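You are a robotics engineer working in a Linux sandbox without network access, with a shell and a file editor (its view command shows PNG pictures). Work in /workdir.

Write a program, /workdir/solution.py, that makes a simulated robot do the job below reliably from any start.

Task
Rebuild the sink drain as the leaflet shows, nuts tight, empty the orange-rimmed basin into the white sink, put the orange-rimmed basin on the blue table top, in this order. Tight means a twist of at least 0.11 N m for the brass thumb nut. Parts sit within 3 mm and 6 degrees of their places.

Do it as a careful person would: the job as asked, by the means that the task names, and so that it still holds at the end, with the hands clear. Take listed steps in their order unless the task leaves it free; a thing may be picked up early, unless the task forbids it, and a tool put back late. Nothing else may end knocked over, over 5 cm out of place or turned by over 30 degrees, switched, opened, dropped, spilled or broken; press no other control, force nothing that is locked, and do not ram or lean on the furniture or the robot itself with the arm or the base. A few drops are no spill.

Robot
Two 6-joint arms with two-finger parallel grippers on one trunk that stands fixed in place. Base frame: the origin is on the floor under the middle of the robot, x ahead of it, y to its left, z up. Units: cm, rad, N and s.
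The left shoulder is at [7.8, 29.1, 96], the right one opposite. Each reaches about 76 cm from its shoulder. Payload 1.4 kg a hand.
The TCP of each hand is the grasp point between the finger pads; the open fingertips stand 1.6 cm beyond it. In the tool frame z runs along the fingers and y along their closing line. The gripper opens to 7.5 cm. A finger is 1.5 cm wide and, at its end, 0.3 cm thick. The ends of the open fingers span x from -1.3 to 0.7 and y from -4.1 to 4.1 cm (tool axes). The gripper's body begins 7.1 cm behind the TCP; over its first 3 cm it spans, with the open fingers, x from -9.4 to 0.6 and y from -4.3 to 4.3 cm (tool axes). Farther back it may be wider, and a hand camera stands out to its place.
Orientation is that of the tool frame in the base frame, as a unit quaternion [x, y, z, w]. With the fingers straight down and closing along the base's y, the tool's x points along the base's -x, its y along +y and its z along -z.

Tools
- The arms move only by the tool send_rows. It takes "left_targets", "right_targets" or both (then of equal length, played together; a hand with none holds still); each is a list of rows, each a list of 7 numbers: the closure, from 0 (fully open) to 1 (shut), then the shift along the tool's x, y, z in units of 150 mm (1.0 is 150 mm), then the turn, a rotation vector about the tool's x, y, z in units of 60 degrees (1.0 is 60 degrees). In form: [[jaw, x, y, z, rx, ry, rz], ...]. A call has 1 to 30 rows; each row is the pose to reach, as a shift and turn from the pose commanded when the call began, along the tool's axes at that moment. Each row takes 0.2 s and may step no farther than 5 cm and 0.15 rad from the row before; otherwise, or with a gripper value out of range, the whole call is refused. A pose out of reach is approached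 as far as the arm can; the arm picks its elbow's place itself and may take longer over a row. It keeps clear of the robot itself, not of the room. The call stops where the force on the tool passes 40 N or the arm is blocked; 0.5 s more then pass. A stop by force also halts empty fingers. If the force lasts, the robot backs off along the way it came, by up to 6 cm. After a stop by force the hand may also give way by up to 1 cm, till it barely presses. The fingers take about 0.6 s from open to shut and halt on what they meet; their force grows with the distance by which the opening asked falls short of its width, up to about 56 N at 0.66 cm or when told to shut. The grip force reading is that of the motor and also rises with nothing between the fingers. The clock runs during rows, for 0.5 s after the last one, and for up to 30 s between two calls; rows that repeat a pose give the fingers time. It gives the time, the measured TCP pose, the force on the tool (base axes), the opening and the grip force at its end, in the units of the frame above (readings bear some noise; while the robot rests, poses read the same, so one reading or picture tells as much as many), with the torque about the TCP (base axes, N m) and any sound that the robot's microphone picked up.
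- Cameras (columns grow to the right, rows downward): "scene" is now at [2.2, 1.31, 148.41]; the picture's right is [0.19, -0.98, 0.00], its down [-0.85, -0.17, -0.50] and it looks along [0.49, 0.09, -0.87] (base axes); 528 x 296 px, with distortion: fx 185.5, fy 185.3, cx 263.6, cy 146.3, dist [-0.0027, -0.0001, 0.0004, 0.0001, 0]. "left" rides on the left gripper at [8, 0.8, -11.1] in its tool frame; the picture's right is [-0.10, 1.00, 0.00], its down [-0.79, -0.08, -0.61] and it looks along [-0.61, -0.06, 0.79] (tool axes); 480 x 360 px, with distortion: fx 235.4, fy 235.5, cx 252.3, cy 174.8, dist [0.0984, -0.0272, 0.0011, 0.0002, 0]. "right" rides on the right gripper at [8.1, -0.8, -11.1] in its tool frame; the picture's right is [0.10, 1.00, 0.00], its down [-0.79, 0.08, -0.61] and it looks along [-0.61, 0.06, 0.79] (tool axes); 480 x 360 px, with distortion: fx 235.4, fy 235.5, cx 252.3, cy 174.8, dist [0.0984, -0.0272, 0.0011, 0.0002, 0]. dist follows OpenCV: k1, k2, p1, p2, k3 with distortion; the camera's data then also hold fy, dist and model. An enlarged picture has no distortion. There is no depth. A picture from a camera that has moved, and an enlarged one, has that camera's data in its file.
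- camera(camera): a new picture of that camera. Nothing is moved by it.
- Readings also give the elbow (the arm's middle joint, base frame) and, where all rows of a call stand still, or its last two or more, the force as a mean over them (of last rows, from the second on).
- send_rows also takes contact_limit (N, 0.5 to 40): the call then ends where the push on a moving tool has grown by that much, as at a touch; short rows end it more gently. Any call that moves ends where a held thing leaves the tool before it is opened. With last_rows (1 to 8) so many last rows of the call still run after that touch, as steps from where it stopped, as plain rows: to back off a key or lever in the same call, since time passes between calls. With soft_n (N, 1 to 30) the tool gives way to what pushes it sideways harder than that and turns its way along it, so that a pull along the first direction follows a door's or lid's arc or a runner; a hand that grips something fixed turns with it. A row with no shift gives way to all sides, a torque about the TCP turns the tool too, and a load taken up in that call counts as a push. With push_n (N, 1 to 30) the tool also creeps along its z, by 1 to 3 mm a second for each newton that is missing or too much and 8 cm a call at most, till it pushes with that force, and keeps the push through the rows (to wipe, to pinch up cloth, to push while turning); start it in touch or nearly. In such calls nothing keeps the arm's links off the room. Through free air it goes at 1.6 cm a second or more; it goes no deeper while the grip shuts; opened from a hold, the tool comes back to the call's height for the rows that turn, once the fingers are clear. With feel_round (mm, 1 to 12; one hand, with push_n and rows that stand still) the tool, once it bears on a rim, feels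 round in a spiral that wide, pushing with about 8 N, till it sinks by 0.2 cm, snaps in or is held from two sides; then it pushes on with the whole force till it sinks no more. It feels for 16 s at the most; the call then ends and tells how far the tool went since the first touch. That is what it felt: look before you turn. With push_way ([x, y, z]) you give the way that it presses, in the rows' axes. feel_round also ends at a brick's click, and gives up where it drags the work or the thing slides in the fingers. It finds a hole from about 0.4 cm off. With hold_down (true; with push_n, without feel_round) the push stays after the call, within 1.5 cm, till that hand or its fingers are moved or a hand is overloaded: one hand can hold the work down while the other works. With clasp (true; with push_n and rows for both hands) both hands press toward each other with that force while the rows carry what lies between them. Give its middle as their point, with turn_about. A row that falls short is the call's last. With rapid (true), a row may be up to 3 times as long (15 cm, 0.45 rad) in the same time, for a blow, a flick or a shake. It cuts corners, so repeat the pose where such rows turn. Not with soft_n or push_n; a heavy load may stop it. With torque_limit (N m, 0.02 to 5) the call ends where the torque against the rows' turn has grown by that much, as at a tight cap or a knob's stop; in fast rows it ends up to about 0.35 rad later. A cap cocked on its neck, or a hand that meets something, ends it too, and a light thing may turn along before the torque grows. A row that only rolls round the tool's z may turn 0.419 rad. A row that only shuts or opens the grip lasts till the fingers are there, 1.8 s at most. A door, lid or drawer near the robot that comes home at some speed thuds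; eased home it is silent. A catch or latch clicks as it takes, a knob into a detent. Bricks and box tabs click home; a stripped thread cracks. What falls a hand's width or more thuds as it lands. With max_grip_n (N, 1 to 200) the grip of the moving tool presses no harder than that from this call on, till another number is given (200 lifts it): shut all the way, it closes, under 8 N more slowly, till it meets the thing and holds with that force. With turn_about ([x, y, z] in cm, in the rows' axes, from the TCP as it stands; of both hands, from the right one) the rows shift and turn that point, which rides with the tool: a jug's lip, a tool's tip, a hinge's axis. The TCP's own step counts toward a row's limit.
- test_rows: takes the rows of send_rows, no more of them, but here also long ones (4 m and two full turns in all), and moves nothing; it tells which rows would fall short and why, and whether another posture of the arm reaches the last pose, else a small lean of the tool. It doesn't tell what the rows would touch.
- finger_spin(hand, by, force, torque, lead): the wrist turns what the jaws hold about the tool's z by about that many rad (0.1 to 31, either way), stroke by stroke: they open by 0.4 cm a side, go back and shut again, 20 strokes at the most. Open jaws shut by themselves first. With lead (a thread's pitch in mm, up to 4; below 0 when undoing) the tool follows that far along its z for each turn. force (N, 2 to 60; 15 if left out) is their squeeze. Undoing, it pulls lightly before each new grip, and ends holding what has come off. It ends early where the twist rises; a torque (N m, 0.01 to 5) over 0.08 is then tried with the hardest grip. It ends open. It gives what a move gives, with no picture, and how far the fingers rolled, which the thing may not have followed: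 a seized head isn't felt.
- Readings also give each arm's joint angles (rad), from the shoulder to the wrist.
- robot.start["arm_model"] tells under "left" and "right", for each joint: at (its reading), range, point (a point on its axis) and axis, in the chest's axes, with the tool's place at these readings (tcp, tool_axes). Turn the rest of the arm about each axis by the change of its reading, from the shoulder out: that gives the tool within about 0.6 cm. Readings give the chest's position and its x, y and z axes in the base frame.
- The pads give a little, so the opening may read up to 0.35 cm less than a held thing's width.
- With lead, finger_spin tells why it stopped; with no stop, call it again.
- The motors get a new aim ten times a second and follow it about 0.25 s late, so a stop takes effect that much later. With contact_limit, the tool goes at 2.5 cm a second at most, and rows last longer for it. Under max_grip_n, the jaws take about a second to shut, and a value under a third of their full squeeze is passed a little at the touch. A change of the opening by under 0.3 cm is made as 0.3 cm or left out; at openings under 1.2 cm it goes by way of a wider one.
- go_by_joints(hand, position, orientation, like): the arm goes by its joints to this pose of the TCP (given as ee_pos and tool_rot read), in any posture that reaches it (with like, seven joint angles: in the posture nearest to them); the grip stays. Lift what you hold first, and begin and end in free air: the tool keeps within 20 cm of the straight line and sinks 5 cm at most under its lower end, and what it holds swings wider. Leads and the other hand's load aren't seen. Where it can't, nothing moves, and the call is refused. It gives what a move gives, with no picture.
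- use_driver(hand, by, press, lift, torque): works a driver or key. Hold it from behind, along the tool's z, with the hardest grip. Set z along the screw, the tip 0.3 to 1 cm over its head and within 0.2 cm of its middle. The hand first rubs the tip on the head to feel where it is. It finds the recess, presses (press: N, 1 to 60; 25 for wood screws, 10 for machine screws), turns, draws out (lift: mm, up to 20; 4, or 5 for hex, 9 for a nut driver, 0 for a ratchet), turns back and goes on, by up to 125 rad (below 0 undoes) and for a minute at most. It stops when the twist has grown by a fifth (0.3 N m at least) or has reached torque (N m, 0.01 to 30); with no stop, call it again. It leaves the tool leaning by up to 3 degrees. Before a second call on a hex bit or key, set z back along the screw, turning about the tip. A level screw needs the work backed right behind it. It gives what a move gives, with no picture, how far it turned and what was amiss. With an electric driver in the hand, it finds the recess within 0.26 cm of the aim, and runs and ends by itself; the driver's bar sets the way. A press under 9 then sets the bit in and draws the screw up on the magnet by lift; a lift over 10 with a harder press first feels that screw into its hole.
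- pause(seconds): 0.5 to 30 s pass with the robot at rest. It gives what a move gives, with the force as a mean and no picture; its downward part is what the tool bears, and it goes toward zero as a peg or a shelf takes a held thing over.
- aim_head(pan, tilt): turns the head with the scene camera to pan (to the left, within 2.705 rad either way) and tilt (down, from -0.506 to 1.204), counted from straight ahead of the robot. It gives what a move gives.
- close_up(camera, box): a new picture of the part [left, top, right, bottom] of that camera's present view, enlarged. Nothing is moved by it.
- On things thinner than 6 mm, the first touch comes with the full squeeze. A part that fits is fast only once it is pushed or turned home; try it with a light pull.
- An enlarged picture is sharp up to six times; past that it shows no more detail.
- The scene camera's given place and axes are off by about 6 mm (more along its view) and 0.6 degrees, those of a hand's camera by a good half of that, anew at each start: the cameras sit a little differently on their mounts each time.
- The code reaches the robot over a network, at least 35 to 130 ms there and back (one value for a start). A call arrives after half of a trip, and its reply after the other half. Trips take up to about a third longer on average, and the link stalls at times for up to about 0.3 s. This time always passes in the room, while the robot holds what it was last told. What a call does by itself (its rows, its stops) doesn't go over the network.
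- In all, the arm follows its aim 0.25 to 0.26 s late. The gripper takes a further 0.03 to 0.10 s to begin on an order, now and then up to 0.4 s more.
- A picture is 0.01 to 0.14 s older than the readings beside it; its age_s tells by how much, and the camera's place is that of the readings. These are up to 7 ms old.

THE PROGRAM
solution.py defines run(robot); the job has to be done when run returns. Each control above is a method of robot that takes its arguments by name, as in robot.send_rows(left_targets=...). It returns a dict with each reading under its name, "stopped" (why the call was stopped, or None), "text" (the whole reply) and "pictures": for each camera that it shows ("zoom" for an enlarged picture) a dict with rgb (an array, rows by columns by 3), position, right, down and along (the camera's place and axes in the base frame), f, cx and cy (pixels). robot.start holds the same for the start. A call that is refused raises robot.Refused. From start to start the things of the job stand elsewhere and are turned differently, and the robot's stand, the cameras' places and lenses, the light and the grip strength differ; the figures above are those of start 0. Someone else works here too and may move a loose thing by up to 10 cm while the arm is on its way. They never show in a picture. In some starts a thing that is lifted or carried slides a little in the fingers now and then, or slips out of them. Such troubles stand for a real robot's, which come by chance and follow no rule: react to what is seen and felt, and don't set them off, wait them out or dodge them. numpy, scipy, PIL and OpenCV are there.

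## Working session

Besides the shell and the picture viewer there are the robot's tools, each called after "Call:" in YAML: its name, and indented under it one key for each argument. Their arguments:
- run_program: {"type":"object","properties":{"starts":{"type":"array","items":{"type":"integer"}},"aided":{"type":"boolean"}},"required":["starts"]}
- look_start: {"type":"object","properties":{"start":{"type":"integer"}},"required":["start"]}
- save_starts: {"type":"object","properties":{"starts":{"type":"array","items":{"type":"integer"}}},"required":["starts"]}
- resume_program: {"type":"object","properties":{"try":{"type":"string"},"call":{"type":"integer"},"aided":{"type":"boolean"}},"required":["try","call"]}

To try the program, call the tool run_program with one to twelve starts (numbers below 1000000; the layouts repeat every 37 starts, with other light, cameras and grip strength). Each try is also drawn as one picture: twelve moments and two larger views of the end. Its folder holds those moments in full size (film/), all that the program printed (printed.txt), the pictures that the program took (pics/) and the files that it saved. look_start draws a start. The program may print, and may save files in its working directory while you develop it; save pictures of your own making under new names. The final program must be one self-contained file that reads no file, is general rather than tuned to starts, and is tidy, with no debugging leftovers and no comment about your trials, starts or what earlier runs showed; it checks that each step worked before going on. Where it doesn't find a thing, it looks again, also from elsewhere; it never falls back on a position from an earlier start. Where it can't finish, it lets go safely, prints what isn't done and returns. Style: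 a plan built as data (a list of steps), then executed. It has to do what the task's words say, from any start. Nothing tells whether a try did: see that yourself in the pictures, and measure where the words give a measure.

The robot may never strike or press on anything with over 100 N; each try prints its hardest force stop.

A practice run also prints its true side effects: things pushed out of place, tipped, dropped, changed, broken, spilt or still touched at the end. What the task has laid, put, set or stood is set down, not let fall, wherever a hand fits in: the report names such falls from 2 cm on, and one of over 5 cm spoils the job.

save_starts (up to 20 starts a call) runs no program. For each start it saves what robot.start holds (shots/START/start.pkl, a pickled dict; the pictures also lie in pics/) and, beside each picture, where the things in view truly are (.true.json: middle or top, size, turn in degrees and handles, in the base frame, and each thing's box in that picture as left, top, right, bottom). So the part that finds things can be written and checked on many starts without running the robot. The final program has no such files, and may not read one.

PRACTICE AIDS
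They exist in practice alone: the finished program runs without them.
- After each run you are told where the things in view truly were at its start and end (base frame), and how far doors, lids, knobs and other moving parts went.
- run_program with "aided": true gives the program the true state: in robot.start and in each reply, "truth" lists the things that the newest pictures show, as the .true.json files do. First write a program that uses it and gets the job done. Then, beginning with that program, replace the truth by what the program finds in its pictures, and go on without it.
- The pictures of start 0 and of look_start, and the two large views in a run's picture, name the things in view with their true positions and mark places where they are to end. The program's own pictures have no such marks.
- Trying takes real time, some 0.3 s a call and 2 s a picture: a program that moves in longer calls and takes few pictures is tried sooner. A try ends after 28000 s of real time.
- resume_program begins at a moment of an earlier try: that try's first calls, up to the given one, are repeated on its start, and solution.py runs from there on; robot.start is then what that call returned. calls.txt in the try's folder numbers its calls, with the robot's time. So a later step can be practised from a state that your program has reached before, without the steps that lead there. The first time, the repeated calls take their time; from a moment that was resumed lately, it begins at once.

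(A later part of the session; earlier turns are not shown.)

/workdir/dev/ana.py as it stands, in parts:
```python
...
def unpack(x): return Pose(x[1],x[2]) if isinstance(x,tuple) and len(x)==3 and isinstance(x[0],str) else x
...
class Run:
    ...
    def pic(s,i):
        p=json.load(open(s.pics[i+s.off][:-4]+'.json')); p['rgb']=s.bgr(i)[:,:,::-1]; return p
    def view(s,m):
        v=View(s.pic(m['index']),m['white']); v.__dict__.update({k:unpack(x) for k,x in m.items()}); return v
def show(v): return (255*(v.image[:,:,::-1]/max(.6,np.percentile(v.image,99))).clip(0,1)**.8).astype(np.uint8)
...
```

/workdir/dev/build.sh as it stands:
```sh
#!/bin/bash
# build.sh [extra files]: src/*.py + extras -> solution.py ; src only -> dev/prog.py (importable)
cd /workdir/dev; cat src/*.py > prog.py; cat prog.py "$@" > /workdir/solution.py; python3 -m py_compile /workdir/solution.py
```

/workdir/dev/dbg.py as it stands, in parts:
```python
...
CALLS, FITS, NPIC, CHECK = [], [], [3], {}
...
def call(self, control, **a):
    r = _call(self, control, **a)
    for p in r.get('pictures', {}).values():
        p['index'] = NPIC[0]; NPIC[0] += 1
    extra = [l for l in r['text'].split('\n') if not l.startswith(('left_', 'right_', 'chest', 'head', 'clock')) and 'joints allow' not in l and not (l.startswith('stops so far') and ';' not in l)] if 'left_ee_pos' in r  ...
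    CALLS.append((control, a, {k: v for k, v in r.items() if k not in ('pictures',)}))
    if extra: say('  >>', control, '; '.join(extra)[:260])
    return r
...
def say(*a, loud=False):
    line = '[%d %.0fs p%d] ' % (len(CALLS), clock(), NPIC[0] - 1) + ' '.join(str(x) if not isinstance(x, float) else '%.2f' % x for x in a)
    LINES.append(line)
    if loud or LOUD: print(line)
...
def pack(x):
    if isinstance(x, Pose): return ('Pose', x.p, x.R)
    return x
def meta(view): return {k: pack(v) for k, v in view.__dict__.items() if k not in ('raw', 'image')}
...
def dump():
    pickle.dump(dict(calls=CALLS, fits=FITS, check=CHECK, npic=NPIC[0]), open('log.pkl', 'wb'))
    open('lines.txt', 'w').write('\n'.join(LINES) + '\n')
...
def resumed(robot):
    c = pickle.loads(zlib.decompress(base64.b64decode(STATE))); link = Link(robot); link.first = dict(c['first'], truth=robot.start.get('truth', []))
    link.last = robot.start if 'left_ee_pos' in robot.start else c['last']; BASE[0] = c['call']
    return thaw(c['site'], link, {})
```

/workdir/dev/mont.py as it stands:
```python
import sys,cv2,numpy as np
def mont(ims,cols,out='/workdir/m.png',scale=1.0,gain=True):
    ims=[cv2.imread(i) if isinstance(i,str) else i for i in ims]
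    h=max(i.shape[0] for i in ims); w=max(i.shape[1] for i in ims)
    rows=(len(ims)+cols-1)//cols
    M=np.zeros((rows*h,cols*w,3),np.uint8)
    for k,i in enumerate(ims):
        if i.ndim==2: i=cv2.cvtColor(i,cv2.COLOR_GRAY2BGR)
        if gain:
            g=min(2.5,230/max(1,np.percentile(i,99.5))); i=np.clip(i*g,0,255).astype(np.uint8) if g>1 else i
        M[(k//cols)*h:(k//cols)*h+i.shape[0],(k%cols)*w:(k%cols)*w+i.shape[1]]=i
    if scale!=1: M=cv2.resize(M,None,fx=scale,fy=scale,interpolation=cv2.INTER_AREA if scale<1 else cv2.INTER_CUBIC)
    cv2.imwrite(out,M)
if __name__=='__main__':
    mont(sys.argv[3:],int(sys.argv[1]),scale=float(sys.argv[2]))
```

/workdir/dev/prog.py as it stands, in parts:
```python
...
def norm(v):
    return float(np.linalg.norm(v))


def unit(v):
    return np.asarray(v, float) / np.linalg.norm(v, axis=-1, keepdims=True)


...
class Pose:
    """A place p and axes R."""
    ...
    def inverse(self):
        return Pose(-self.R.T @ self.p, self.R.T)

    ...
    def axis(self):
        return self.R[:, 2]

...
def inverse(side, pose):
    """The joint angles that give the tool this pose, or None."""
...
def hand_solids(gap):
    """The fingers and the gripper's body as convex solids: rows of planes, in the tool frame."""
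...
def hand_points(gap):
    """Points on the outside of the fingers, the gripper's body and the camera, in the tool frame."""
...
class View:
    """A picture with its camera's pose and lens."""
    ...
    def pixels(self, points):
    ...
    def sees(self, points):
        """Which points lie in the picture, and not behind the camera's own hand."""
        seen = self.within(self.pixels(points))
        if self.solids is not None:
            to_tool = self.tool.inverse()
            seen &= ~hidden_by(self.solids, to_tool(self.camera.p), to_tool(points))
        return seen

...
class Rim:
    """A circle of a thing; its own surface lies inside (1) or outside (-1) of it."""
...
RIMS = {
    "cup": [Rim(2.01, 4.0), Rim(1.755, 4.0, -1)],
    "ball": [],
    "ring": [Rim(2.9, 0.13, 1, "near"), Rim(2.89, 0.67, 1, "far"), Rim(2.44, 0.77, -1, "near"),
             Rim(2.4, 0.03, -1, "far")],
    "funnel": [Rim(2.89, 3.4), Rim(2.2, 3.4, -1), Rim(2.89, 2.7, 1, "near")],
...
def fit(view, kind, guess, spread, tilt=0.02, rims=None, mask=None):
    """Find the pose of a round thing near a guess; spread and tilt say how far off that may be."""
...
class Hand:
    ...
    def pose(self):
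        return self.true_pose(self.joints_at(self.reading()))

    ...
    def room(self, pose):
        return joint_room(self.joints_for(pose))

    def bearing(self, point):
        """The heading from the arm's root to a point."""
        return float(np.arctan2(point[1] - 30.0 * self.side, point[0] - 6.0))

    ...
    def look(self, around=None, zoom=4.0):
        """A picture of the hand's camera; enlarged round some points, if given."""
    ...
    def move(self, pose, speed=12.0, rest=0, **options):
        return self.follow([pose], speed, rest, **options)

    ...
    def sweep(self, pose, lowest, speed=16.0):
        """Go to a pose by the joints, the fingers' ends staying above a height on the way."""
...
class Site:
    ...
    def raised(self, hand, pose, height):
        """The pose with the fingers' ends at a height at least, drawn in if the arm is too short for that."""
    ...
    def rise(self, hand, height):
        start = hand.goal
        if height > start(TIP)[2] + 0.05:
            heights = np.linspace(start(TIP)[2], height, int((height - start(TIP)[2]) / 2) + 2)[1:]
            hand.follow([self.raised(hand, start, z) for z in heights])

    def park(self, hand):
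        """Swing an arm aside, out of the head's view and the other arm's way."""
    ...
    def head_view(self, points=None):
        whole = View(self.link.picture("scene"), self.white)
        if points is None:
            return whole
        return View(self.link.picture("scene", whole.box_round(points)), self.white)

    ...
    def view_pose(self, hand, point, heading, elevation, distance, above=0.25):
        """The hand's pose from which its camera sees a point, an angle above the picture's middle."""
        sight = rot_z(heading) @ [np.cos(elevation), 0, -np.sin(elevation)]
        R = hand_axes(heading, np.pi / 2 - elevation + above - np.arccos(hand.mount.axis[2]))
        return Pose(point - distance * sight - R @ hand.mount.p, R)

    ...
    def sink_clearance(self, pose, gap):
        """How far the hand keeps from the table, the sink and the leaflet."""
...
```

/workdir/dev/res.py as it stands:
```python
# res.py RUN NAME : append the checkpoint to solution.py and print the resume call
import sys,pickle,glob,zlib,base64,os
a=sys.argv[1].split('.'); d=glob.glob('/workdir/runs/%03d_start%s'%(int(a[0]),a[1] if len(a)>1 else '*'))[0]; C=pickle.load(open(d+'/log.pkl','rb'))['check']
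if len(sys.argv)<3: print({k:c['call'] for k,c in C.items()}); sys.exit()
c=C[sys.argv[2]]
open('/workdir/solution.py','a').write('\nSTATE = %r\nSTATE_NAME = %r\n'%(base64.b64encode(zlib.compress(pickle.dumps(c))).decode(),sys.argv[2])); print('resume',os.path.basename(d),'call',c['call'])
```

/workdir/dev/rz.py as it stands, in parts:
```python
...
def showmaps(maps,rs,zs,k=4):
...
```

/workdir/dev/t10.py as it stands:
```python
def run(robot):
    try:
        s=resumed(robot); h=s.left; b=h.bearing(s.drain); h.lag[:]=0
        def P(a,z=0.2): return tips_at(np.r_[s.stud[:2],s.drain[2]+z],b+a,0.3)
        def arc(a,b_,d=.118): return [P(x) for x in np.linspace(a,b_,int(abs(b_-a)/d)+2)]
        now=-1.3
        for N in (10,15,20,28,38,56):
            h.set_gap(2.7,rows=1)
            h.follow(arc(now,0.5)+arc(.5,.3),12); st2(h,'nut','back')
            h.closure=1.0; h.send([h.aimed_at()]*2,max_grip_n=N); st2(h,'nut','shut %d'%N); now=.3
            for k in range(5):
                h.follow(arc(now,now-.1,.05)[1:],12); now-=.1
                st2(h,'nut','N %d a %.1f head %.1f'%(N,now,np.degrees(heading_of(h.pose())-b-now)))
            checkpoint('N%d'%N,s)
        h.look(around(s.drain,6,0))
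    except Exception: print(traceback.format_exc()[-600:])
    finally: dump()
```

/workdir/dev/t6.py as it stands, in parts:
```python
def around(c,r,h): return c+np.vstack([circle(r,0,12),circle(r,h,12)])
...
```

Call:
resume_program:
  try: "020_start1"
  call: 382
  aided: true

```text
start 1: the program ran to its end; ended at 651 s after 49 calls; force stops 0; side effects: trap nut0 is still touched; picture: runs/021_start1/film.png
truly, at the start (base frame, cm): teal trap cup middle [49.6, 16.8, 76.0], turned -38.0 degrees; orange float ball middle [44.6, 33.5, 75.1], turned -16.0 degrees; black seal ring middle [40.5, 25.5, 74.4], turned 169.0 degrees; blue dip funnel middle [58.5, 22.4, 75.7], turned -53.0 degrees; yellow hair sieve middle [39.5, 48.7, 74.7], turned 149.0 degrees; cream drain grate middle [55.4, 37.0, 75.1], turned -18.0 degrees; brass thumb nut middle [36.7, 35.5, 74.7], turned -50.0 degrees; brass thumb nut middle [31.3, 21.0, 74.7], turned -17.0 degrees; orange-rimmed basin middle [52.6, -47.5, 79.8], turned -40.0 degrees; blue table top top [57.9, -5.0, 74.0], turned -90.0 degrees; grey ball rest middle [30.9, 28.0, 74.2], turned -90.0 degrees
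truly, at the end (base frame, cm): blue dip funnel middle [46.9, -5.1, 64.0], turned -81.0 degrees; yellow hair sieve middle [47.1, -5.1, 65.5], turned 85.0 degrees; cream drain grate middle [46.9, -5.1, 67.5], turned -90.0 degrees; brass thumb nut middle [46.9, -1.1, 67.5], turned -92.0 degrees; brass thumb nut middle [31.3, 21.0, 74.7], turned -17.0 degrees; orange-rimmed basin middle [52.6, -47.5, 79.8], turned -40.0 degrees; blue table top top [57.9, -5.0, 74.0], turned -90.0 degrees; drain leaflet middle [79.3, 25.0, 87.3], turned -91.0 degrees
```

```bash
cd /workdir/dev; cat ../runs/021_start1/lines.txt | grep -v "fit#\|CHECK" | sed 's/truth (\[46.9, -1.1,//'
```

```text
[2 587s p2] back gap 2.74 grip 0.10 F [-0.8  0.5  0.8] T [0.01 0.03 0.06] pt [48.23 -2.31 67.31]  67.5], -71.0, 0)
[3 589s p2] shut 10 gap 1.65 grip 10.70 F [-0.5  0.   0.4] T [-0.03 -0.03 -0.03] pt [48.19 -2.42 67.33]  67.5], -71.0, 0)
[4 590s p2] N 10 a 0.2 head 0.8 gap 1.65 grip 10.50 F [ 0.2 -0.6  0.7] T [-0.01  0.07  0.07] pt [48.17 -2.42 67.35]  67.5], -71.0, 0)
[5 591s p2] N 10 a 0.1 head 0.5 gap 1.68 grip 12.20 F [ 2.4 -1.9  0. ] T [-0.04  0.09  0.06] pt [48.11 -2.6  67.36]  67.5], -71.0, 0)
[6 592s p2] N 10 a -0.0 head 0.6 gap 1.72 grip 13.90 F [-3.9  1.7  1. ] T [-0.06 -0.04  0.13] pt [48.25 -2.5  67.29]  67.5], -71.0, 0)
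[7 594s p2] N 10 a -0.1 head 0.5 gap 1.72 grip 10.90 F [-1.  -0.1 -0.9] T [-0.03 -0.03  0.06] pt [48.24 -2.57 67.32]  67.5], -72.0, 0)
[8 595s p2] N 10 a -0.2 head 0.3 gap 1.72 grip 11.40 F [-0.5 -0.6  1.3] T [ 0.02 -0.05  0.06] pt [48.23 -2.55 67.33]  67.5], -72.0, 0)
[10 599s p2] back gap 2.74 grip 0.00 F [ 3. -3. -1.] T [0.01 0.03 0.03] pt [48.13 -2.47 67.37]  67.5], -72.0, 0)
[11 601s p2] shut 15 gap 1.65 grip 13.70 F [-0.1 -0.4  1.2] T [-0.05  0.02 -0.03] pt [48.18 -2.44 67.42]  67.5], -72.0, 0)
[12 602s p2] N 15 a 0.2 head 0.9 gap 1.62 grip 13.20 F [-0.5 -0.6  0.5] T [ 0.   -0.04  0.15] pt [48.21 -2.41 67.43]  67.5], -72.0, 0)
[13 603s p2] N 15 a 0.1 head 1.0 gap 1.65 grip 14.60 F [ 1.3 -1.   0.2] T [0.02 0.   0.07] pt [48.21 -2.48 67.42]  67.5], -72.0, 0)
[14 604s p2] N 15 a -0.0 head 0.7 gap 1.68 grip 16.30 F [ 0.5 -0.1  0. ] T [-0.06  0.05  0.12] pt [48.29 -2.53 67.42]  67.5], -73.0, 0)
[15 605s p2] N 15 a -0.1 head 0.7 gap 1.72 grip 17.00 F [-3.   1.6  1.5] T [ 0.   -0.05  0.07] pt [48.21 -2.68 67.37]  67.5], -73.0, 0)
[16 606s p2] N 15 a -0.2 head 0.3 gap 1.72 grip 17.50 F [ 2.3 -3.9  0. ] T [0.   0.   0.11] pt [48.2  -2.71 67.46]  67.5], -73.0, 0)
[18 610s p2] back gap 2.71 grip 0.40 F [ 4.  -3.6 -1.4] T [0.02 0.04 0.  ] pt [48.23 -2.38 67.38]  67.5], -73.0, 0)
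[19 612s p2] shut 20 gap 1.65 grip 18.70 F [-0.5 -0.8  0. ] T [-0.05 -0.04 -0.05] pt [48.22 -2.46 67.31]  67.5], -73.0, 0)
[20 613s p2] N 20 a 0.2 head 0.9 gap 1.62 grip 18.70 F [ 0.8 -1.2  0. ] T [0.02 0.06 0.15] pt [48.19 -2.47 67.33]  67.5], -73.0, 0)
[21 614s p2] N 20 a 0.1 head 1.4 gap 1.62 grip 18.40 F [-3.4  2.7  1.6] T [-0.15 -0.05  0.19] pt [48.17 -2.41 67.27]  67.5], -76.0, 0)
[22 615s p2] N 20 a -0.0 head 1.2 gap 1.65 grip 19.50 F [-2.7  1.3 -0.1] T [-0.01 -0.05  0.19] pt [48.18 -2.55 67.29]  67.5], -76.0, 0)
[23 616s p2] N 20 a -0.1 head 0.9 gap 1.68 grip 21.30 F [ 0.4 -1.2  2. ] T [0.02 0.   0.1 ] pt [48.25 -2.57 67.34]  67.5], -77.0, 0)
[24 617s p2] N 20 a -0.2 head 0.8 gap 1.72 grip 22.00 F [-1.3  0.4  0.2] T [ 0.03 -0.06  0.09] pt [48.23 -2.6  67.3 ]  67.5], -77.0, 0)
[26 621s p2] back gap 2.71 grip 0.50 F [ 3.9 -3.6 -1.1] T [0.01 0.02 0.  ] pt [48.32 -2.25 67.37]  67.5], -77.0, 0)
[27 622s p2] shut 28 gap 1.65 grip 23.80 F [ 0.1 -1.4  0.3] T [ 0.04 -0.04 -0.06] pt [48.2  -2.45 67.36]  67.5], -77.0, 0)
[28 624s p2] N 28 a 0.2 head 0.3 gap 1.58 grip 25.40 F [ 1.7 -0.3  1. ] T [ 0.11  0.08 -0.02] pt [48.23 -2.51 67.33]  67.5], -77.0, 0)
[29 625s p2] N 28 a 0.1 head 1.4 gap 1.58 grip 24.40 F [ 0.4  0.  -0.2] T [-0.11  0.01  0.21] pt [48.26 -2.57 67.33]  67.5], -77.0, 0)
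[30 626s p2] N 28 a -0.0 head 1.7 gap 1.58 grip 25.30 F [-2.9  1.3  0. ] T [0.01 0.01 0.22] pt [48.23 -2.63 67.3 ]  67.5], -80.0, 0)
[31 628s p2] N 28 a -0.1 head 1.9 gap 1.62 grip 25.60 F [-1.5  0.2  0.1] T [-0.09  0.17  0.3 ] pt [48.24 -2.63 67.29]  67.5], -84.0, 0)
[32 629s p2] N 28 a -0.2 head 1.2 gap 1.65 grip 27.50 F [ 3.2 -3.   0.8] T [-0.02  0.11  0.28] pt [48.12 -2.75 67.39]  67.5], -85.0, 0)
[34 632s p2] back gap 2.67 grip 0.00 F [ 2.3 -1.7 -0.1] T [0.   0.05 0.05] pt [48.06 -2.49 67.36]  67.5], -85.0, 0)
[35 634s p2] shut 38 gap 1.68 grip 31.00 F [ 1.1 -0.4 -0.5] T [-0.04  0.05 -0.03] pt [48.06 -2.46 67.36]  67.5], -85.0, 0)
[36 636s p2] N 38 a 0.2 head 0.7 gap 1.68 grip 29.50 F [ 1.9 -1.   0.7] T [-0.07  0.03  0.03] pt [48.13 -2.5  67.38]  67.5], -85.0, 0)
[37 637s p2] N 38 a 0.1 head 0.1 gap 1.62 grip 27.50 F [ 2.8 -2.8  0.4] T [-0.02  0.13  0.02] pt [48.17 -2.62 67.4 ]  67.5], -85.0, 0)
[38 638s p2] N 38 a -0.0 head 1.3 gap 1.58 grip 30.60 F [-1.   0.5 -0.7] T [-0.11  0.06  0.13] pt [48.21 -2.59 67.35]  67.5], -85.0, 0)
[39 640s p2] N 38 a -0.1 head 2.0 gap 1.58 grip 30.70 F [0.2 0.5 0.3] T [-0.08  0.15  0.28] pt [48.2  -2.68 67.35]  67.5], -85.0, 0)
[40 641s p2] N 38 a -0.2 head 2.2 gap 1.58 grip 31.00 F [ 2.  -1.4  0. ] T [-0.06  0.18  0.31] pt [48.21 -2.68 67.38]  67.5], -89.0, 0)
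[42 644s p2] back gap 2.71 grip 0.10 F [-0.5  1.1 -0.3] T [-0.02 -0.02  0.01] pt [48.13 -2.36 67.29]  67.5], -89.0, 0)
[43 646s p2] shut 56 gap 1.68 grip 51.20 F [-1.6  1.1  0.2] T [-0.17 -0.16  0.02] pt [48.09 -2.46 67.33]  67.5], -89.0, 0)
[44 647s p2] N 56 a 0.2 head 1.3 gap 1.68 grip 51.10 F [-0.7 -1.  -1. ] T [-0.15 -0.05  0.13] pt [48.14 -2.45 67.33]  67.5], -90.0, 0)
[45 648s p2] N 56 a 0.1 head 1.0 gap 1.65 grip 50.60 F [-0.1  0.3 -0.4] T [-0.13 -0.07  0.04] pt [48.16 -2.54 67.32]  67.5], -90.0, 0)
[46 649s p2] N 56 a -0.0 head 0.2 gap 1.58 grip 50.90 F [ 5.2 -2.8  0.1] T [ 0.    0.18 -0.03] pt [48.31 -2.52 67.41]  67.5], -90.0, 0)
[47 650s p2] N 56 a -0.1 head 1.3 gap 1.55 grip 51.10 F [ 4.9 -4.2 -0.3] T [-0.01  0.13  0.28] pt [48.18 -2.77 67.38]  67.5], -90.0, 0)
[48 651s p2] N 56 a -0.2 head 2.7 gap 1.58 grip 51.00 F [ 3.9 -3.5  0.2] T [0.1  0.25 0.45] pt [48.27 -2.67 67.34]  67.5], -92.0, 0)
```

```bash
cd /workdir
cd dev; python3 - <<'E'
from ana import *
ims=[]
for r in ('12.1','12.8'):
    R=Run(r)
    for i in (5,6): ims.append(show(View(R.pic(i))))
mont(ims,2,scale=1.5,gain=False)
E
cat ../shots/1/pics/*scene.true.json | head -c 1500
```

```text
{"time_s": 0.0, "things": [{"name": "teal trap cup", "centre": [49.6, 16.8, 76.0], "size": [4.4, 4.4, 4.0], "yaw": -38.0, "tilt": 0, "foot_top_z": [74.0, 78.0], "box": [242, 116, 255, 132]}, {"name": "orange float ball", "centre": [44.6, 33.5, 75.1], "size": [2.2, 2.2, 2.2], "yaw": -16.0, "tilt": 0, "foot_top_z": [74.0, 76.2], "box": [196, 127, 202, 133]}, {"name": "black seal ring", "centre": [40.5, 25.5, 74.4], "size": [5.6, 5.6, 0.8], "yaw": 169.0, "tilt": 0, "foot_top_z": [74.0, 74.8], "box": [209, 137, 227, 153]}, {"name": "blue dip funnel", "centre": [58.5, 22.4, 75.7], "size": [5.6, 5.6, 3.4], "yaw": -53.0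, "tilt": 0, "foot_top_z": [74.0, 77.4], "box": [231, 94, 247, 108]}, {"name": "yellow hair sieve", "centre": [39.5, 48.7, 74.7], "size": [5.6, 5.6, 1.5], "yaw": 149.0, "tilt": 0, "foot_top_z": [74.0, 75.5], "box": [143, 127, 161, 143]}, {"name": "cream drain grate", "centre": [55.4, 37.0, 75.1], "size": [9.4, 9.4, 2.2], "yaw": -18.0, "tilt": 0, "foot_top_z": [74.0, 76.2], "box": [187, 96, 213, 117]}, {"name": "brass thumb nut", "centre": [36.7, 35.5, 74.7], "size": [1.7, 1.7, 1.4], "yaw": -50.0, "tilt": 0, "foot_top_z": [74.0, 75.4], "box": [183, 145, 190, 153]}, {"name": "brass thumb nut", "centre": [31.3, 21.0, 74.7], "size": [1.7, 1.7, 1.4], "yaw": -17.0, "tilt": 0, "foot_top_z": [74.0, 75.4], "box": [221, 168, 227, 174]}, {"name": "orange-rimmed basin", "centre": [52.6, -47.5, 79.8], "size": [32.0, 30.7, 11.6], "yaw": -40.0, "tilt": 0, "foot_top_z": [74.0, 85.6],
```

View /workdir/m.png

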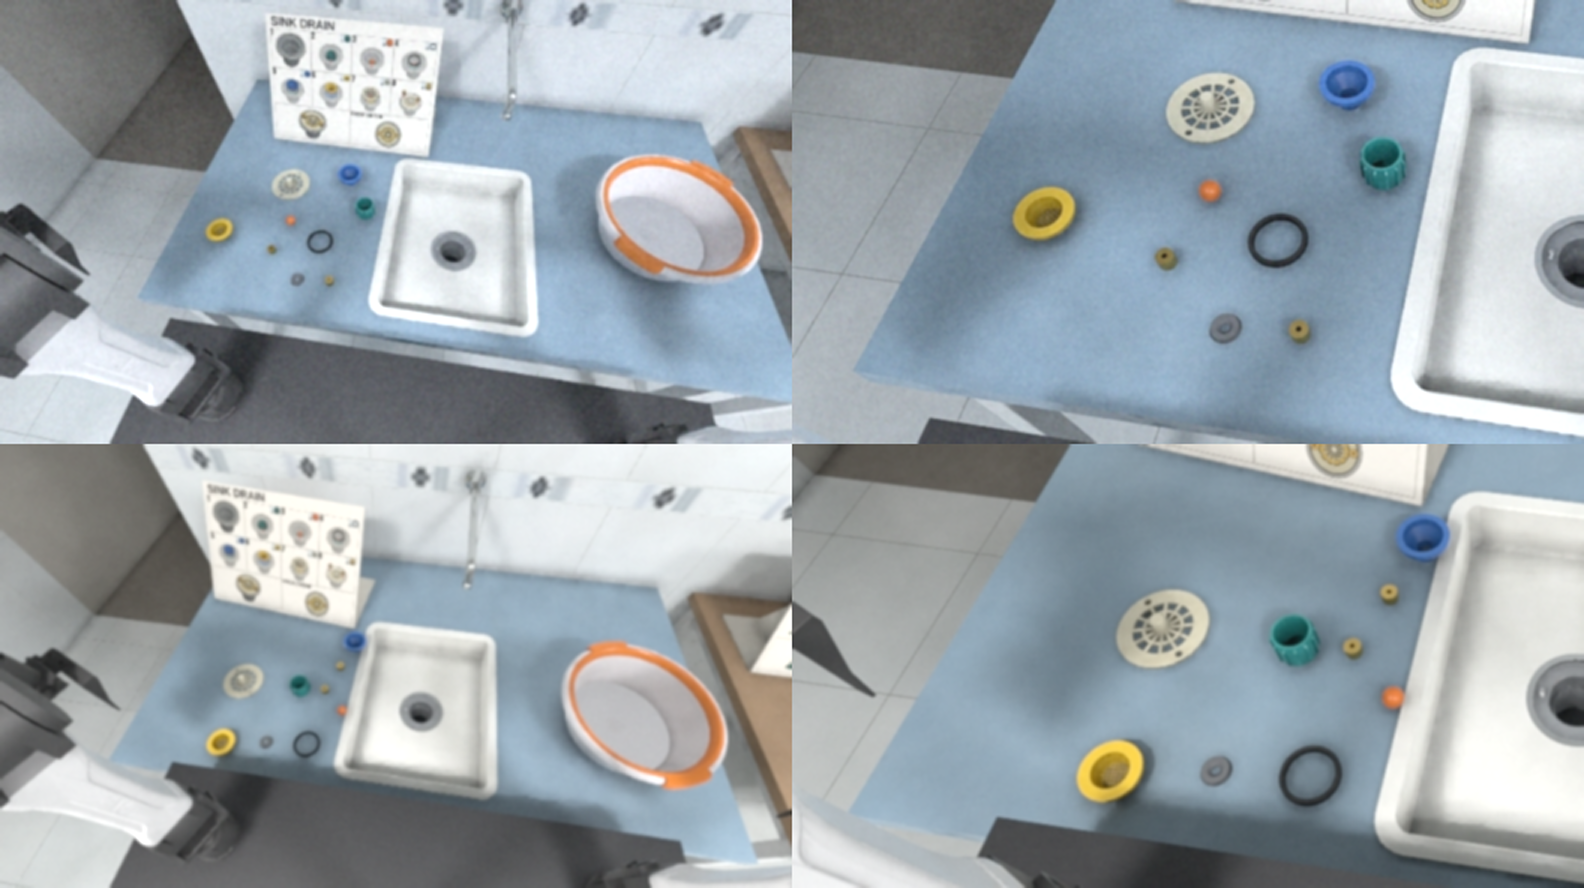

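```bash
cd /workdir/dev; cat > t11.py <<'E'
def run(robot):
    try:
        s=resumed(robot); h=s.right; c=np.array([52.6,-47.5,74.])
        s.park(s.left); s.park(s.right)
        s.link.call('aim_head',pan=-0.7,tilt=0.85)
        s.head_view(around(c,17,12))
        for p in ([-12,12,11],[12,-10,11],[-10,-10,11]): s.head_view(around(c+p,3,1))
        s.link.call('aim_head',pan=0.0,tilt=0.7); s.head_view([[60,-25,74],[100,15,110]])
        b=h.bearing(c)
        for k,(pt,hd,el,dist) in enumerate(((c+[-5,5,9],b,1.0,34),(c+[-11.9,10,11],b-.3,.9,19),(c+[-15,3,11],b,.95,20),(c+[-10,12,8],-.9,.35,24),(c+[-13,9,9],-.7,.1,22))):
            P=s.view_pose(h,pt,hd,el,dist); pts=P(hand_points(7.5)); cl=np.maximum(np.hypot(*(pts[:,:2]-c[:2]).T)-16.5,pts[:,2]-86).min()
            say(k,P.p,'room',h.room(P),'clear',cl,s.sink_clearance(P,7.5))
            if h.room(P)<0 or cl<1.5: continue
            s.rise(h,92); h.sweep(s.raised(h,P,92),92); h.move(P,rest=2)
            v=h.look(); FITS.append(dict(view=meta(v),kind='ball',pose=pack(Pose()),rims=None,support=0))
            v=h.look(around(pt,5,0)); FITS.append(dict(view=meta(v),kind='ball',pose=pack(Pose()),rims=None,support=0))
    except Exception: print(traceback.format_exc()[-600:])
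    finally: dump()
E
./build.sh dbg.py t6.py t11.py; python3 res.py 12.1 cal
```

```text
resume 012_start1 call 52
```

Call:
resume_program:
  try: "012_start1"
  call: 52
  aided: true

```text
start 1: the program ran to its end; ended at 116 s after 37 calls; force stops 0; side effects: none; picture: runs/022_start1/film.png
truly, at the start (base frame, cm): teal trap cup middle [49.6, 16.8, 76.0], turned -38.0 degrees; orange float ball middle [44.6, 33.5, 75.1], turned -16.0 degrees; black seal ring middle [40.5, 25.5, 74.4], turned 169.0 degrees; blue dip funnel middle [58.5, 22.4, 75.7], turned -53.0 degrees; yellow hair sieve middle [39.5, 48.7, 74.7], turned 149.0 degrees; cream drain grate middle [55.4, 37.0, 75.1], turned -18.0 degrees; brass thumb nut middle [36.7, 35.5, 74.7], turned -50.0 degrees; brass thumb nut middle [31.3, 21.0, 74.7], turned -17.0 degrees; orange-rimmed basin middle [52.6, -47.5, 79.8], turned -40.0 degrees; blue table top top [57.9, -5.0, 74.0], turned -90.0 degrees; grey ball rest middle [30.9, 28.0, 74.2], turned -90.0 degrees
truly, at the end (base frame, cm): teal trap cup middle [49.6, 16.8, 76.0], turned -38.0 degrees; orange float ball middle [44.6, 33.5, 75.1], turned -16.0 degrees; black seal ring middle [40.5, 25.5, 74.4], turned 169.0 degrees; blue dip funnel middle [58.5, 22.4, 75.7], turned -53.0 degrees; yellow hair sieve middle [39.5, 48.7, 74.7], turned 149.0 degrees; cream drain grate middle [55.4, 37.0, 75.1], turned -18.0 degrees; brass thumb nut middle [36.7, 35.5, 74.7], turned -50.0 degrees; brass thumb nut middle [31.3, 21.0, 74.7], turned -17.0 degrees; orange-rimmed basin middle [52.6, -47.5, 79.8], turned -40.0 degrees; blue table top top [57.9, -5.0, 74.0], turned -90.0 degrees; grey ball rest middle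 [30.9, 28.0, 74.2], turned -90.0 degrees
```

```bash
cd /workdir/dev; cat ../runs/022_start1/lines.txt | grep -v "fit#\|CHECK"; ls ../runs/022_start1/pics/*.png | wc -l; python3 - <<'E'
from ana import *
R=Run(22); print(R.npic)
mont([show(View(R.pic(i))) for i in range(3,R.npic)],4,scale=.95,gain=False)
E
```

```text
[14 93s p12] 0 [ 39.72 -38.64 102.09] room 0.15 clear 14.40 26.40
[18 97s p14] 1 [ 40.21 -36.06  91.37] room 0.67 clear 3.64 15.64
[22 100s p16] 2 [ 36.46 -43.17  92.24] room 0.62 clear 4.53 16.53
[27 105s p18] 3 [ 37.59 -27.84  88.48] room 0.76 clear 6.85 12.87
[32 111s p20] 4 [ 33.68 -32.42  86.83] room 0.24 clear 6.18 9.60
21
23
```

View /workdir/m.png

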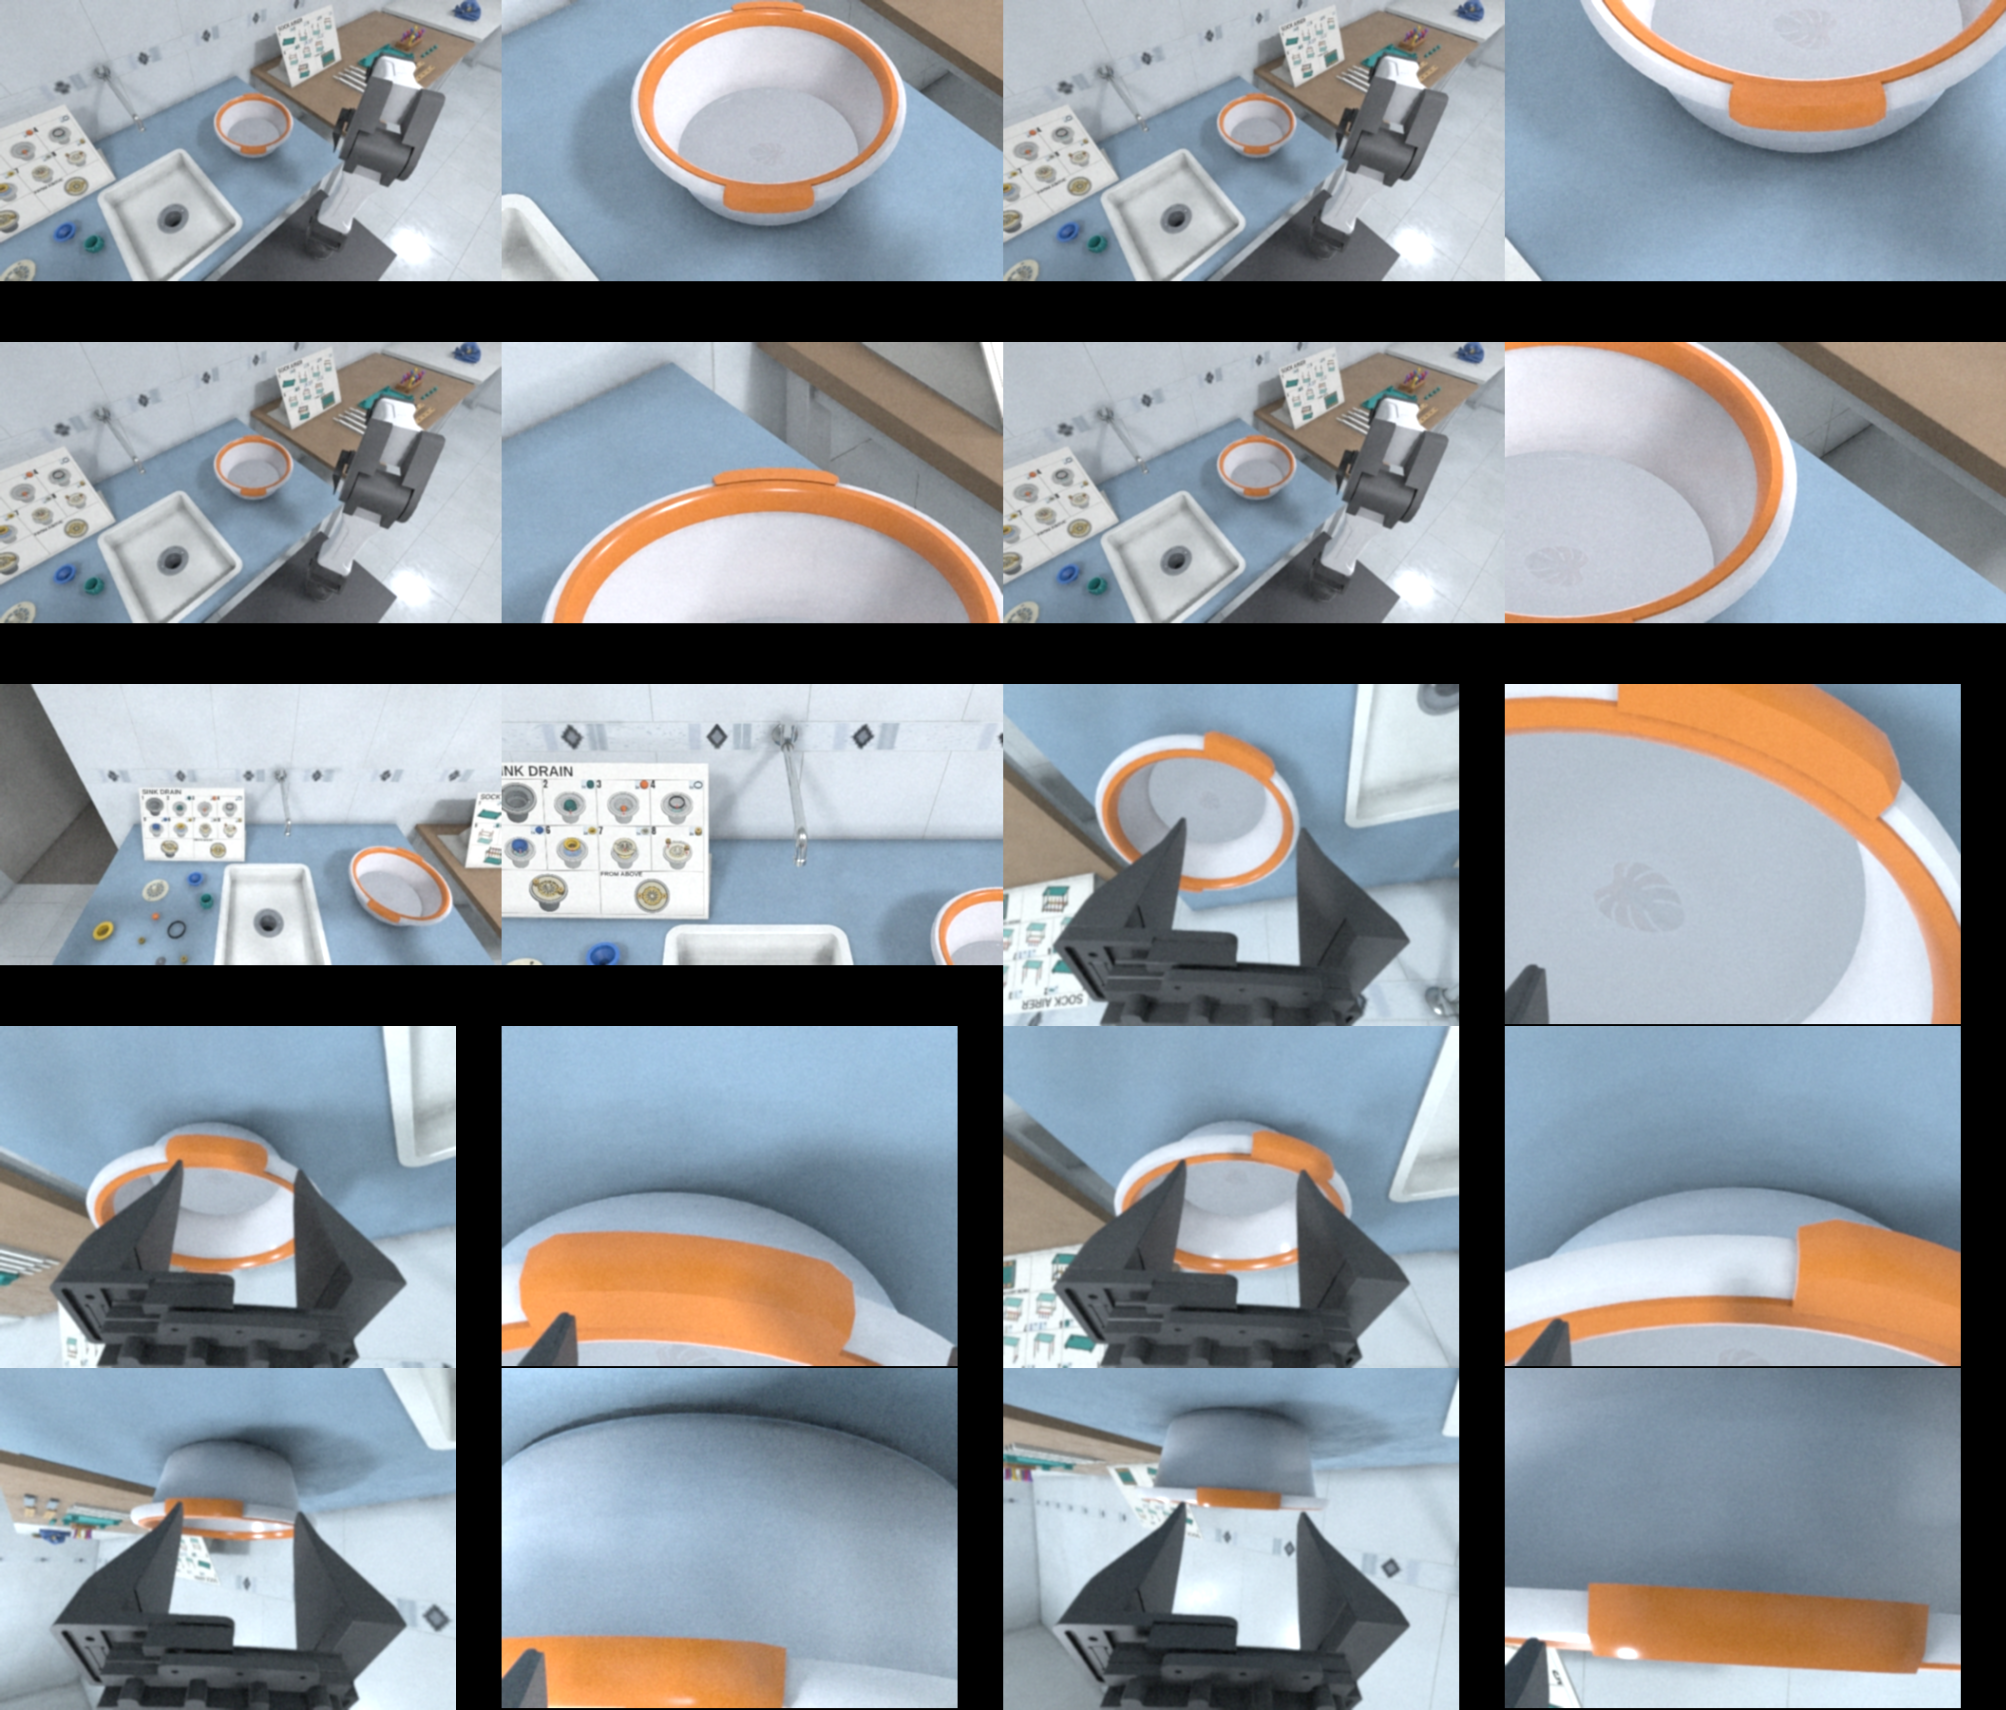

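```bash
cd /workdir/dev; cat rz.py; cat mont.py; python3 - <<'E'
from ana import *
R=Run(22)
for f in R.fits: print(f['view']['index'], unpack(f['view']['camera']).p)
print([t for t in R.calls[-1][2].get('truth',[]) if 'basin' in t['name']])
import json
print([t for t in json.load(open(glob.glob('/workdir/shots/1/pics/*scene.true.json')[0]))['things'] if 'basin' in t['name'] or 'top' in t['name']])
E
```

```text
from ana import *
def rzmap(v,pose,rs,zs):
    """edge strength of circle (r,z) in near and far halves"""
    eye=pose.inverse()(v.camera.p); a0=np.arctan2(eye[1],eye[0])
    g=np.log(v.image+0.05); gx=cv2.Sobel(g,cv2.CV_32F,1,0)/8; gy=cv2.Sobel(g,cv2.CV_32F,0,1)/8
    out=[]
    for lo in (0,np.pi):
        a=a0+lo+np.linspace(-1.5,1.5,41); M=np.zeros((len(zs),len(rs)))
        for i,z in enumerate(zs):
            P=np.stack([rs[:,None]*np.cos(a),rs[:,None]*np.sin(a),np.full((len(rs),len(a)),z)],-1)
            T=np.stack([-np.sin(a),np.cos(a),0*a],-1)
            u=v.pixels(pose(P)); n=unit(v.pixels(pose(P+0.01*T))-u)[...,::-1]*[1,-1]; u=u.astype(np.float32)
            d=cv2.remap(gx,u[...,0],u[...,1],1)*n[...,:1]+cv2.remap(gy,u[...,0],u[...,1],1)*n[...,1:]
            M[i]=np.tanh(np.linalg.norm(d,axis=-1)/0.05).mean(1)
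        out.append(M)
    return out
def showmaps(maps,rs,zs,k=4):
    ims=[]
    for M in maps:
        im=cv2.applyColorMap((255*(M/M.max())**1.5).astype(np.uint8),cv2.COLORMAP_INFERNO)[::-1]; im=cv2.resize(im,None,fx=k,fy=k,interpolation=cv2.INTER_LINEAR)
        for r in np.arange(np.ceil(rs[0]*2)/2,rs[-1],0.5):
            x=int((r-rs[0])/(rs[1]-rs[0])*k+k/2); cv2.line(im,(x,0),(x,8),(0,255,0)); cv2.putText(im,'%.1f'%r,(x-10,20),0,0.4,(0,255,0))
        for z in np.arange(np.ceil(zs[0]*2)/2,zs[-1],0.5):
            y=int((zs[-1]-z)/(zs[1]-zs[0])*k+k/2); cv2.line(im,(0,y),(8,y),(0,255,0)); cv2.putText(im,'%.1f'%z,(10,y+4),0,0.4,(0,255,0))
        ims.append(im)
        from scipy.ndimage import maximum_filter
        pk=np.argwhere((M==maximum_filter(M,5))&(M>0.45*M.max()))
        print(sorted([(round(float(rs[j]),2),round(float(zs[i]),2),round(float(M[i,j]),2)) for i,j in pk],key=lambda t:-t[2])[:10])
    return ims
import sys,cv2,numpy as np
def mont(ims,cols,out='/workdir/m.png',scale=1.0,gain=True):
    ims=[cv2.imread(i) if isinstance(i,str) else i for i in ims]
    h=max(i.shape[0] for i in ims); w=max(i.shape[1] for i in ims)
    rows=(len(ims)+cols-1)//cols
    M=np.zeros((rows*h,cols*w,3),np.uint8)
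    for k,i in enumerate(ims):
        if i.ndim==2: i=cv2.cvtColor(i,cv2.COLOR_GRAY2BGR)
        if gain:
            g=min(2.5,230/max(1,np.percentile(i,99.5))); i=np.clip(i*g,0,255).astype(np.uint8) if g>1 else i
        M[(k//cols)*h:(k//cols)*h+i.shape[0],(k%cols)*w:(k%cols)*w+i.shape[1]]=i
    if scale!=1: M=cv2.resize(M,None,fx=scale,fy=scale,interpolation=cv2.INTER_AREA if scale<1 else cv2.INTER_CUBIC)
    cv2.imwrite(out,M)
if __name__=='__main__':
    mont(sys.argv[3:],int(sys.argv[1]),scale=float(sys.argv[2]))
13 [ 30.14 -36.06 111.38]
14 [ 30.14 -36.06 111.38]
15 [ 31.2  -30.09  99.94]
16 [ 31.2  -30.09  99.94]
17 [ 26.52 -40.31 101.33]
18 [ 26.52 -40.31 101.33]
19 [ 28.4  -17.65  90.1 ]
20 [ 28.39 -17.65  90.1 ]
21 [ 22.56 -24.08  84.96]
22 [ 22.56 -24.08  84.96]
[{'name': 'orange-rimmed basin', 'centre': [52.6, -47.5, 79.8], 'size': [32.0, 30.7, 11.6], 'yaw': -40.0, 'tilt': 0, 'foot_top_z': [74.0, 85.6], 'handles': [[40.8, -37.6, 85.0], [64.5, -57.5, 85.0]]}]
[{'name': 'orange-rimmed basin', 'centre': [52.6, -47.5, 79.8], 'size': [32.0, 30.7, 11.6], 'yaw': -40.0, 'tilt': 0, 'foot_top_z': [74.0, 85.6], 'handles': [[40.8, -37.6, 85.0], [64.5, -57.5, 85.0]], 'box': [405, 114, 496, 181]}, {'name': 'blue table top', 'top': [57.9, -5.0, 74.0], 'size': [128.0, 70.0], 'yaw': -90.0}]
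```

```bash
cd /workdir/dev; cat > d1.py <<'E'
from rz import *
R=Run(22); V=[R.view(f['view']) for f in R.fits]
RIMS['basin']=[Rim(14.0,11.5),Rim(12.7,9.7,-1,'far')]
c=Pose([52.6,-47.5,74.])
def maps(v,pose,rs,zs):
    eye=pose.inverse()(v.camera.p); a0=np.arctan2(eye[1],eye[0]); v.solids=hand_solids(7.5)
    g=np.log(v.image+0.05); gx=cv2.Sobel(g,cv2.CV_32F,1,0)/8; gy=cv2.Sobel(g,cv2.CV_32F,0,1)/8
    out=[]
    for lo in (0,np.pi):
        a=a0+lo+np.linspace(-1.5,1.5,61); M=np.zeros((len(zs),len(rs)))
        for i,z in enumerate(zs):
            P=np.stack([rs[:,None]*np.cos(a),rs[:,None]*np.sin(a),np.full((len(rs),len(a)),z)],-1)
            T=np.stack([-np.sin(a),np.cos(a),0*a],-1); ok=v.sees(pose(P).reshape(-1,3)).reshape(P.shape[:2])
            u=v.pixels(pose(P)); n=unit(v.pixels(pose(P+0.01*T))-u)[...,::-1]*[1,-1]; u=u.astype(np.float32)
            d=cv2.remap(gx,u[...,0],u[...,1],1)*n[...,:1]+cv2.remap(gy,u[...,0],u[...,1],1)*n[...,1:]
            M[i]=(np.tanh(np.linalg.norm(d,axis=-1)/0.06)*ok).sum(1)/(ok.sum(1)+5)
        out.append(M)
    return out
ims=[]
rs=np.arange(8,17,.08); zs=np.arange(-1.5,13,.08)
for k in (0,2,4,6):
    v=V[k]; f=fit(v,'basin',c,1.0,0.02,[Rim(14.0,11.5)]); f=fit(v,'basin',f.pose,.5,0.02,[Rim(14.0,11.5)]); print(f.pose.p,f.support,np.degrees(f.pose.axis[:2]))
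    if k==0: P=Pose(f.pose.p)
    ims+=showmaps(maps(v,f.pose if k<6 else P,rs,zs),rs,zs,4)
mont(ims,4,scale=1,gain=False)
E
python3 d1.py
```

```text
[ 52.53 -48.91  74.74] 0.9150943396226415 [0.22 0.93]
[(12.64, 10.34, 0.92), (13.28, 12.26, 0.86), (15.12, 10.34, 0.85), (14.88, 9.54, 0.8), (13.92, 11.46, 0.8), (13.52, 5.7, 0.71), (12.96, 8.9, 0.71), (13.6, 4.5, 0.7), (13.68, 4.9, 0.7), (13.76, 5.14, 0.7)]
[(12.88, 9.78, 0.91), (12.56, 10.18, 0.9), (14.96, 11.3, 0.9), (14.64, 11.54, 0.9), (12.8, 12.66, 0.9), (13.68, 12.02, 0.89), (16.32, 9.22, 0.85), (14.88, 10.26, 0.84), (14.48, 10.98, 0.84), (16.96, 7.46, 0.8)]
[ 52.73 -48.87  74.46] 0.8169014084507042 [-0.09  1.39]
[(13.2, 11.78, 0.88), (8.8, -1.5, 0.87), (13.28, 11.54, 0.87), (12.48, 10.66, 0.86), (13.92, 12.26, 0.8), (13.92, 12.5, 0.8), (10.48, 0.9, 0.74), (13.2, 6.98, 0.74), (13.52, 7.62, 0.74), (12.96, 6.58, 0.73)]
[(12.08, 10.34, 0.89), (11.84, 10.5, 0.89), (12.96, 9.86, 0.88), (12.48, 10.1, 0.88), (16.4, 8.18, 0.86), (14.0, 9.38, 0.86), (14.32, 9.22, 0.85), (13.36, 11.86, 0.85), (13.12, 11.94, 0.85), (12.88, 12.02, 0.85)]
[ 52.22 -48.93  74.44] 0.7763157894736842 [0.29 0.59]
[(13.2, 11.54, 0.87), (12.88, 10.98, 0.86), (13.04, 11.22, 0.86), (11.44, 9.38, 0.83), (11.6, 9.62, 0.83), (10.64, 8.42, 0.81), (10.96, 8.82, 0.81), (15.04, 10.42, 0.79), (14.0, 11.86, 0.79), (10.24, 8.02, 0.78)]
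[(9.6, 11.7, 0.9), (9.28, 11.86, 0.9), (10.96, 10.98, 0.89), (10.64, 11.14, 0.89), (10.16, 11.38, 0.89), (8.64, 12.18, 0.89), (11.6, 10.66, 0.88), (12.32, 10.34, 0.87), (16.96, 8.26, 0.84), (16.8, 8.58, 0.83)]
[ 52.95 -47.49  74.2 ] 0.5975609756097561 [0.11 1.87]
[(13.44, 10.82, 0.88), (8.16, 11.7, 0.87), (8.88, 11.86, 0.87), (10.16, 10.02, 0.86), (11.04, 10.34, 0.86), (11.6, 10.42, 0.85), (12.32, 10.58, 0.84), (10.96, 11.86, 0.83), (9.52, 10.1, 0.82), (10.08, 10.34, 0.82)]
[(13.36, 9.3, 0.91), (12.8, 9.38, 0.91), (13.04, 9.38, 0.91), (12.56, 9.46, 0.91), (12.08, 9.54, 0.91), (11.68, 9.62, 0.91), (11.04, 9.7, 0.91), (9.28, 9.94, 0.91), (8.56, 10.02, 0.91), (8.8, 10.02, 0.91)]
```

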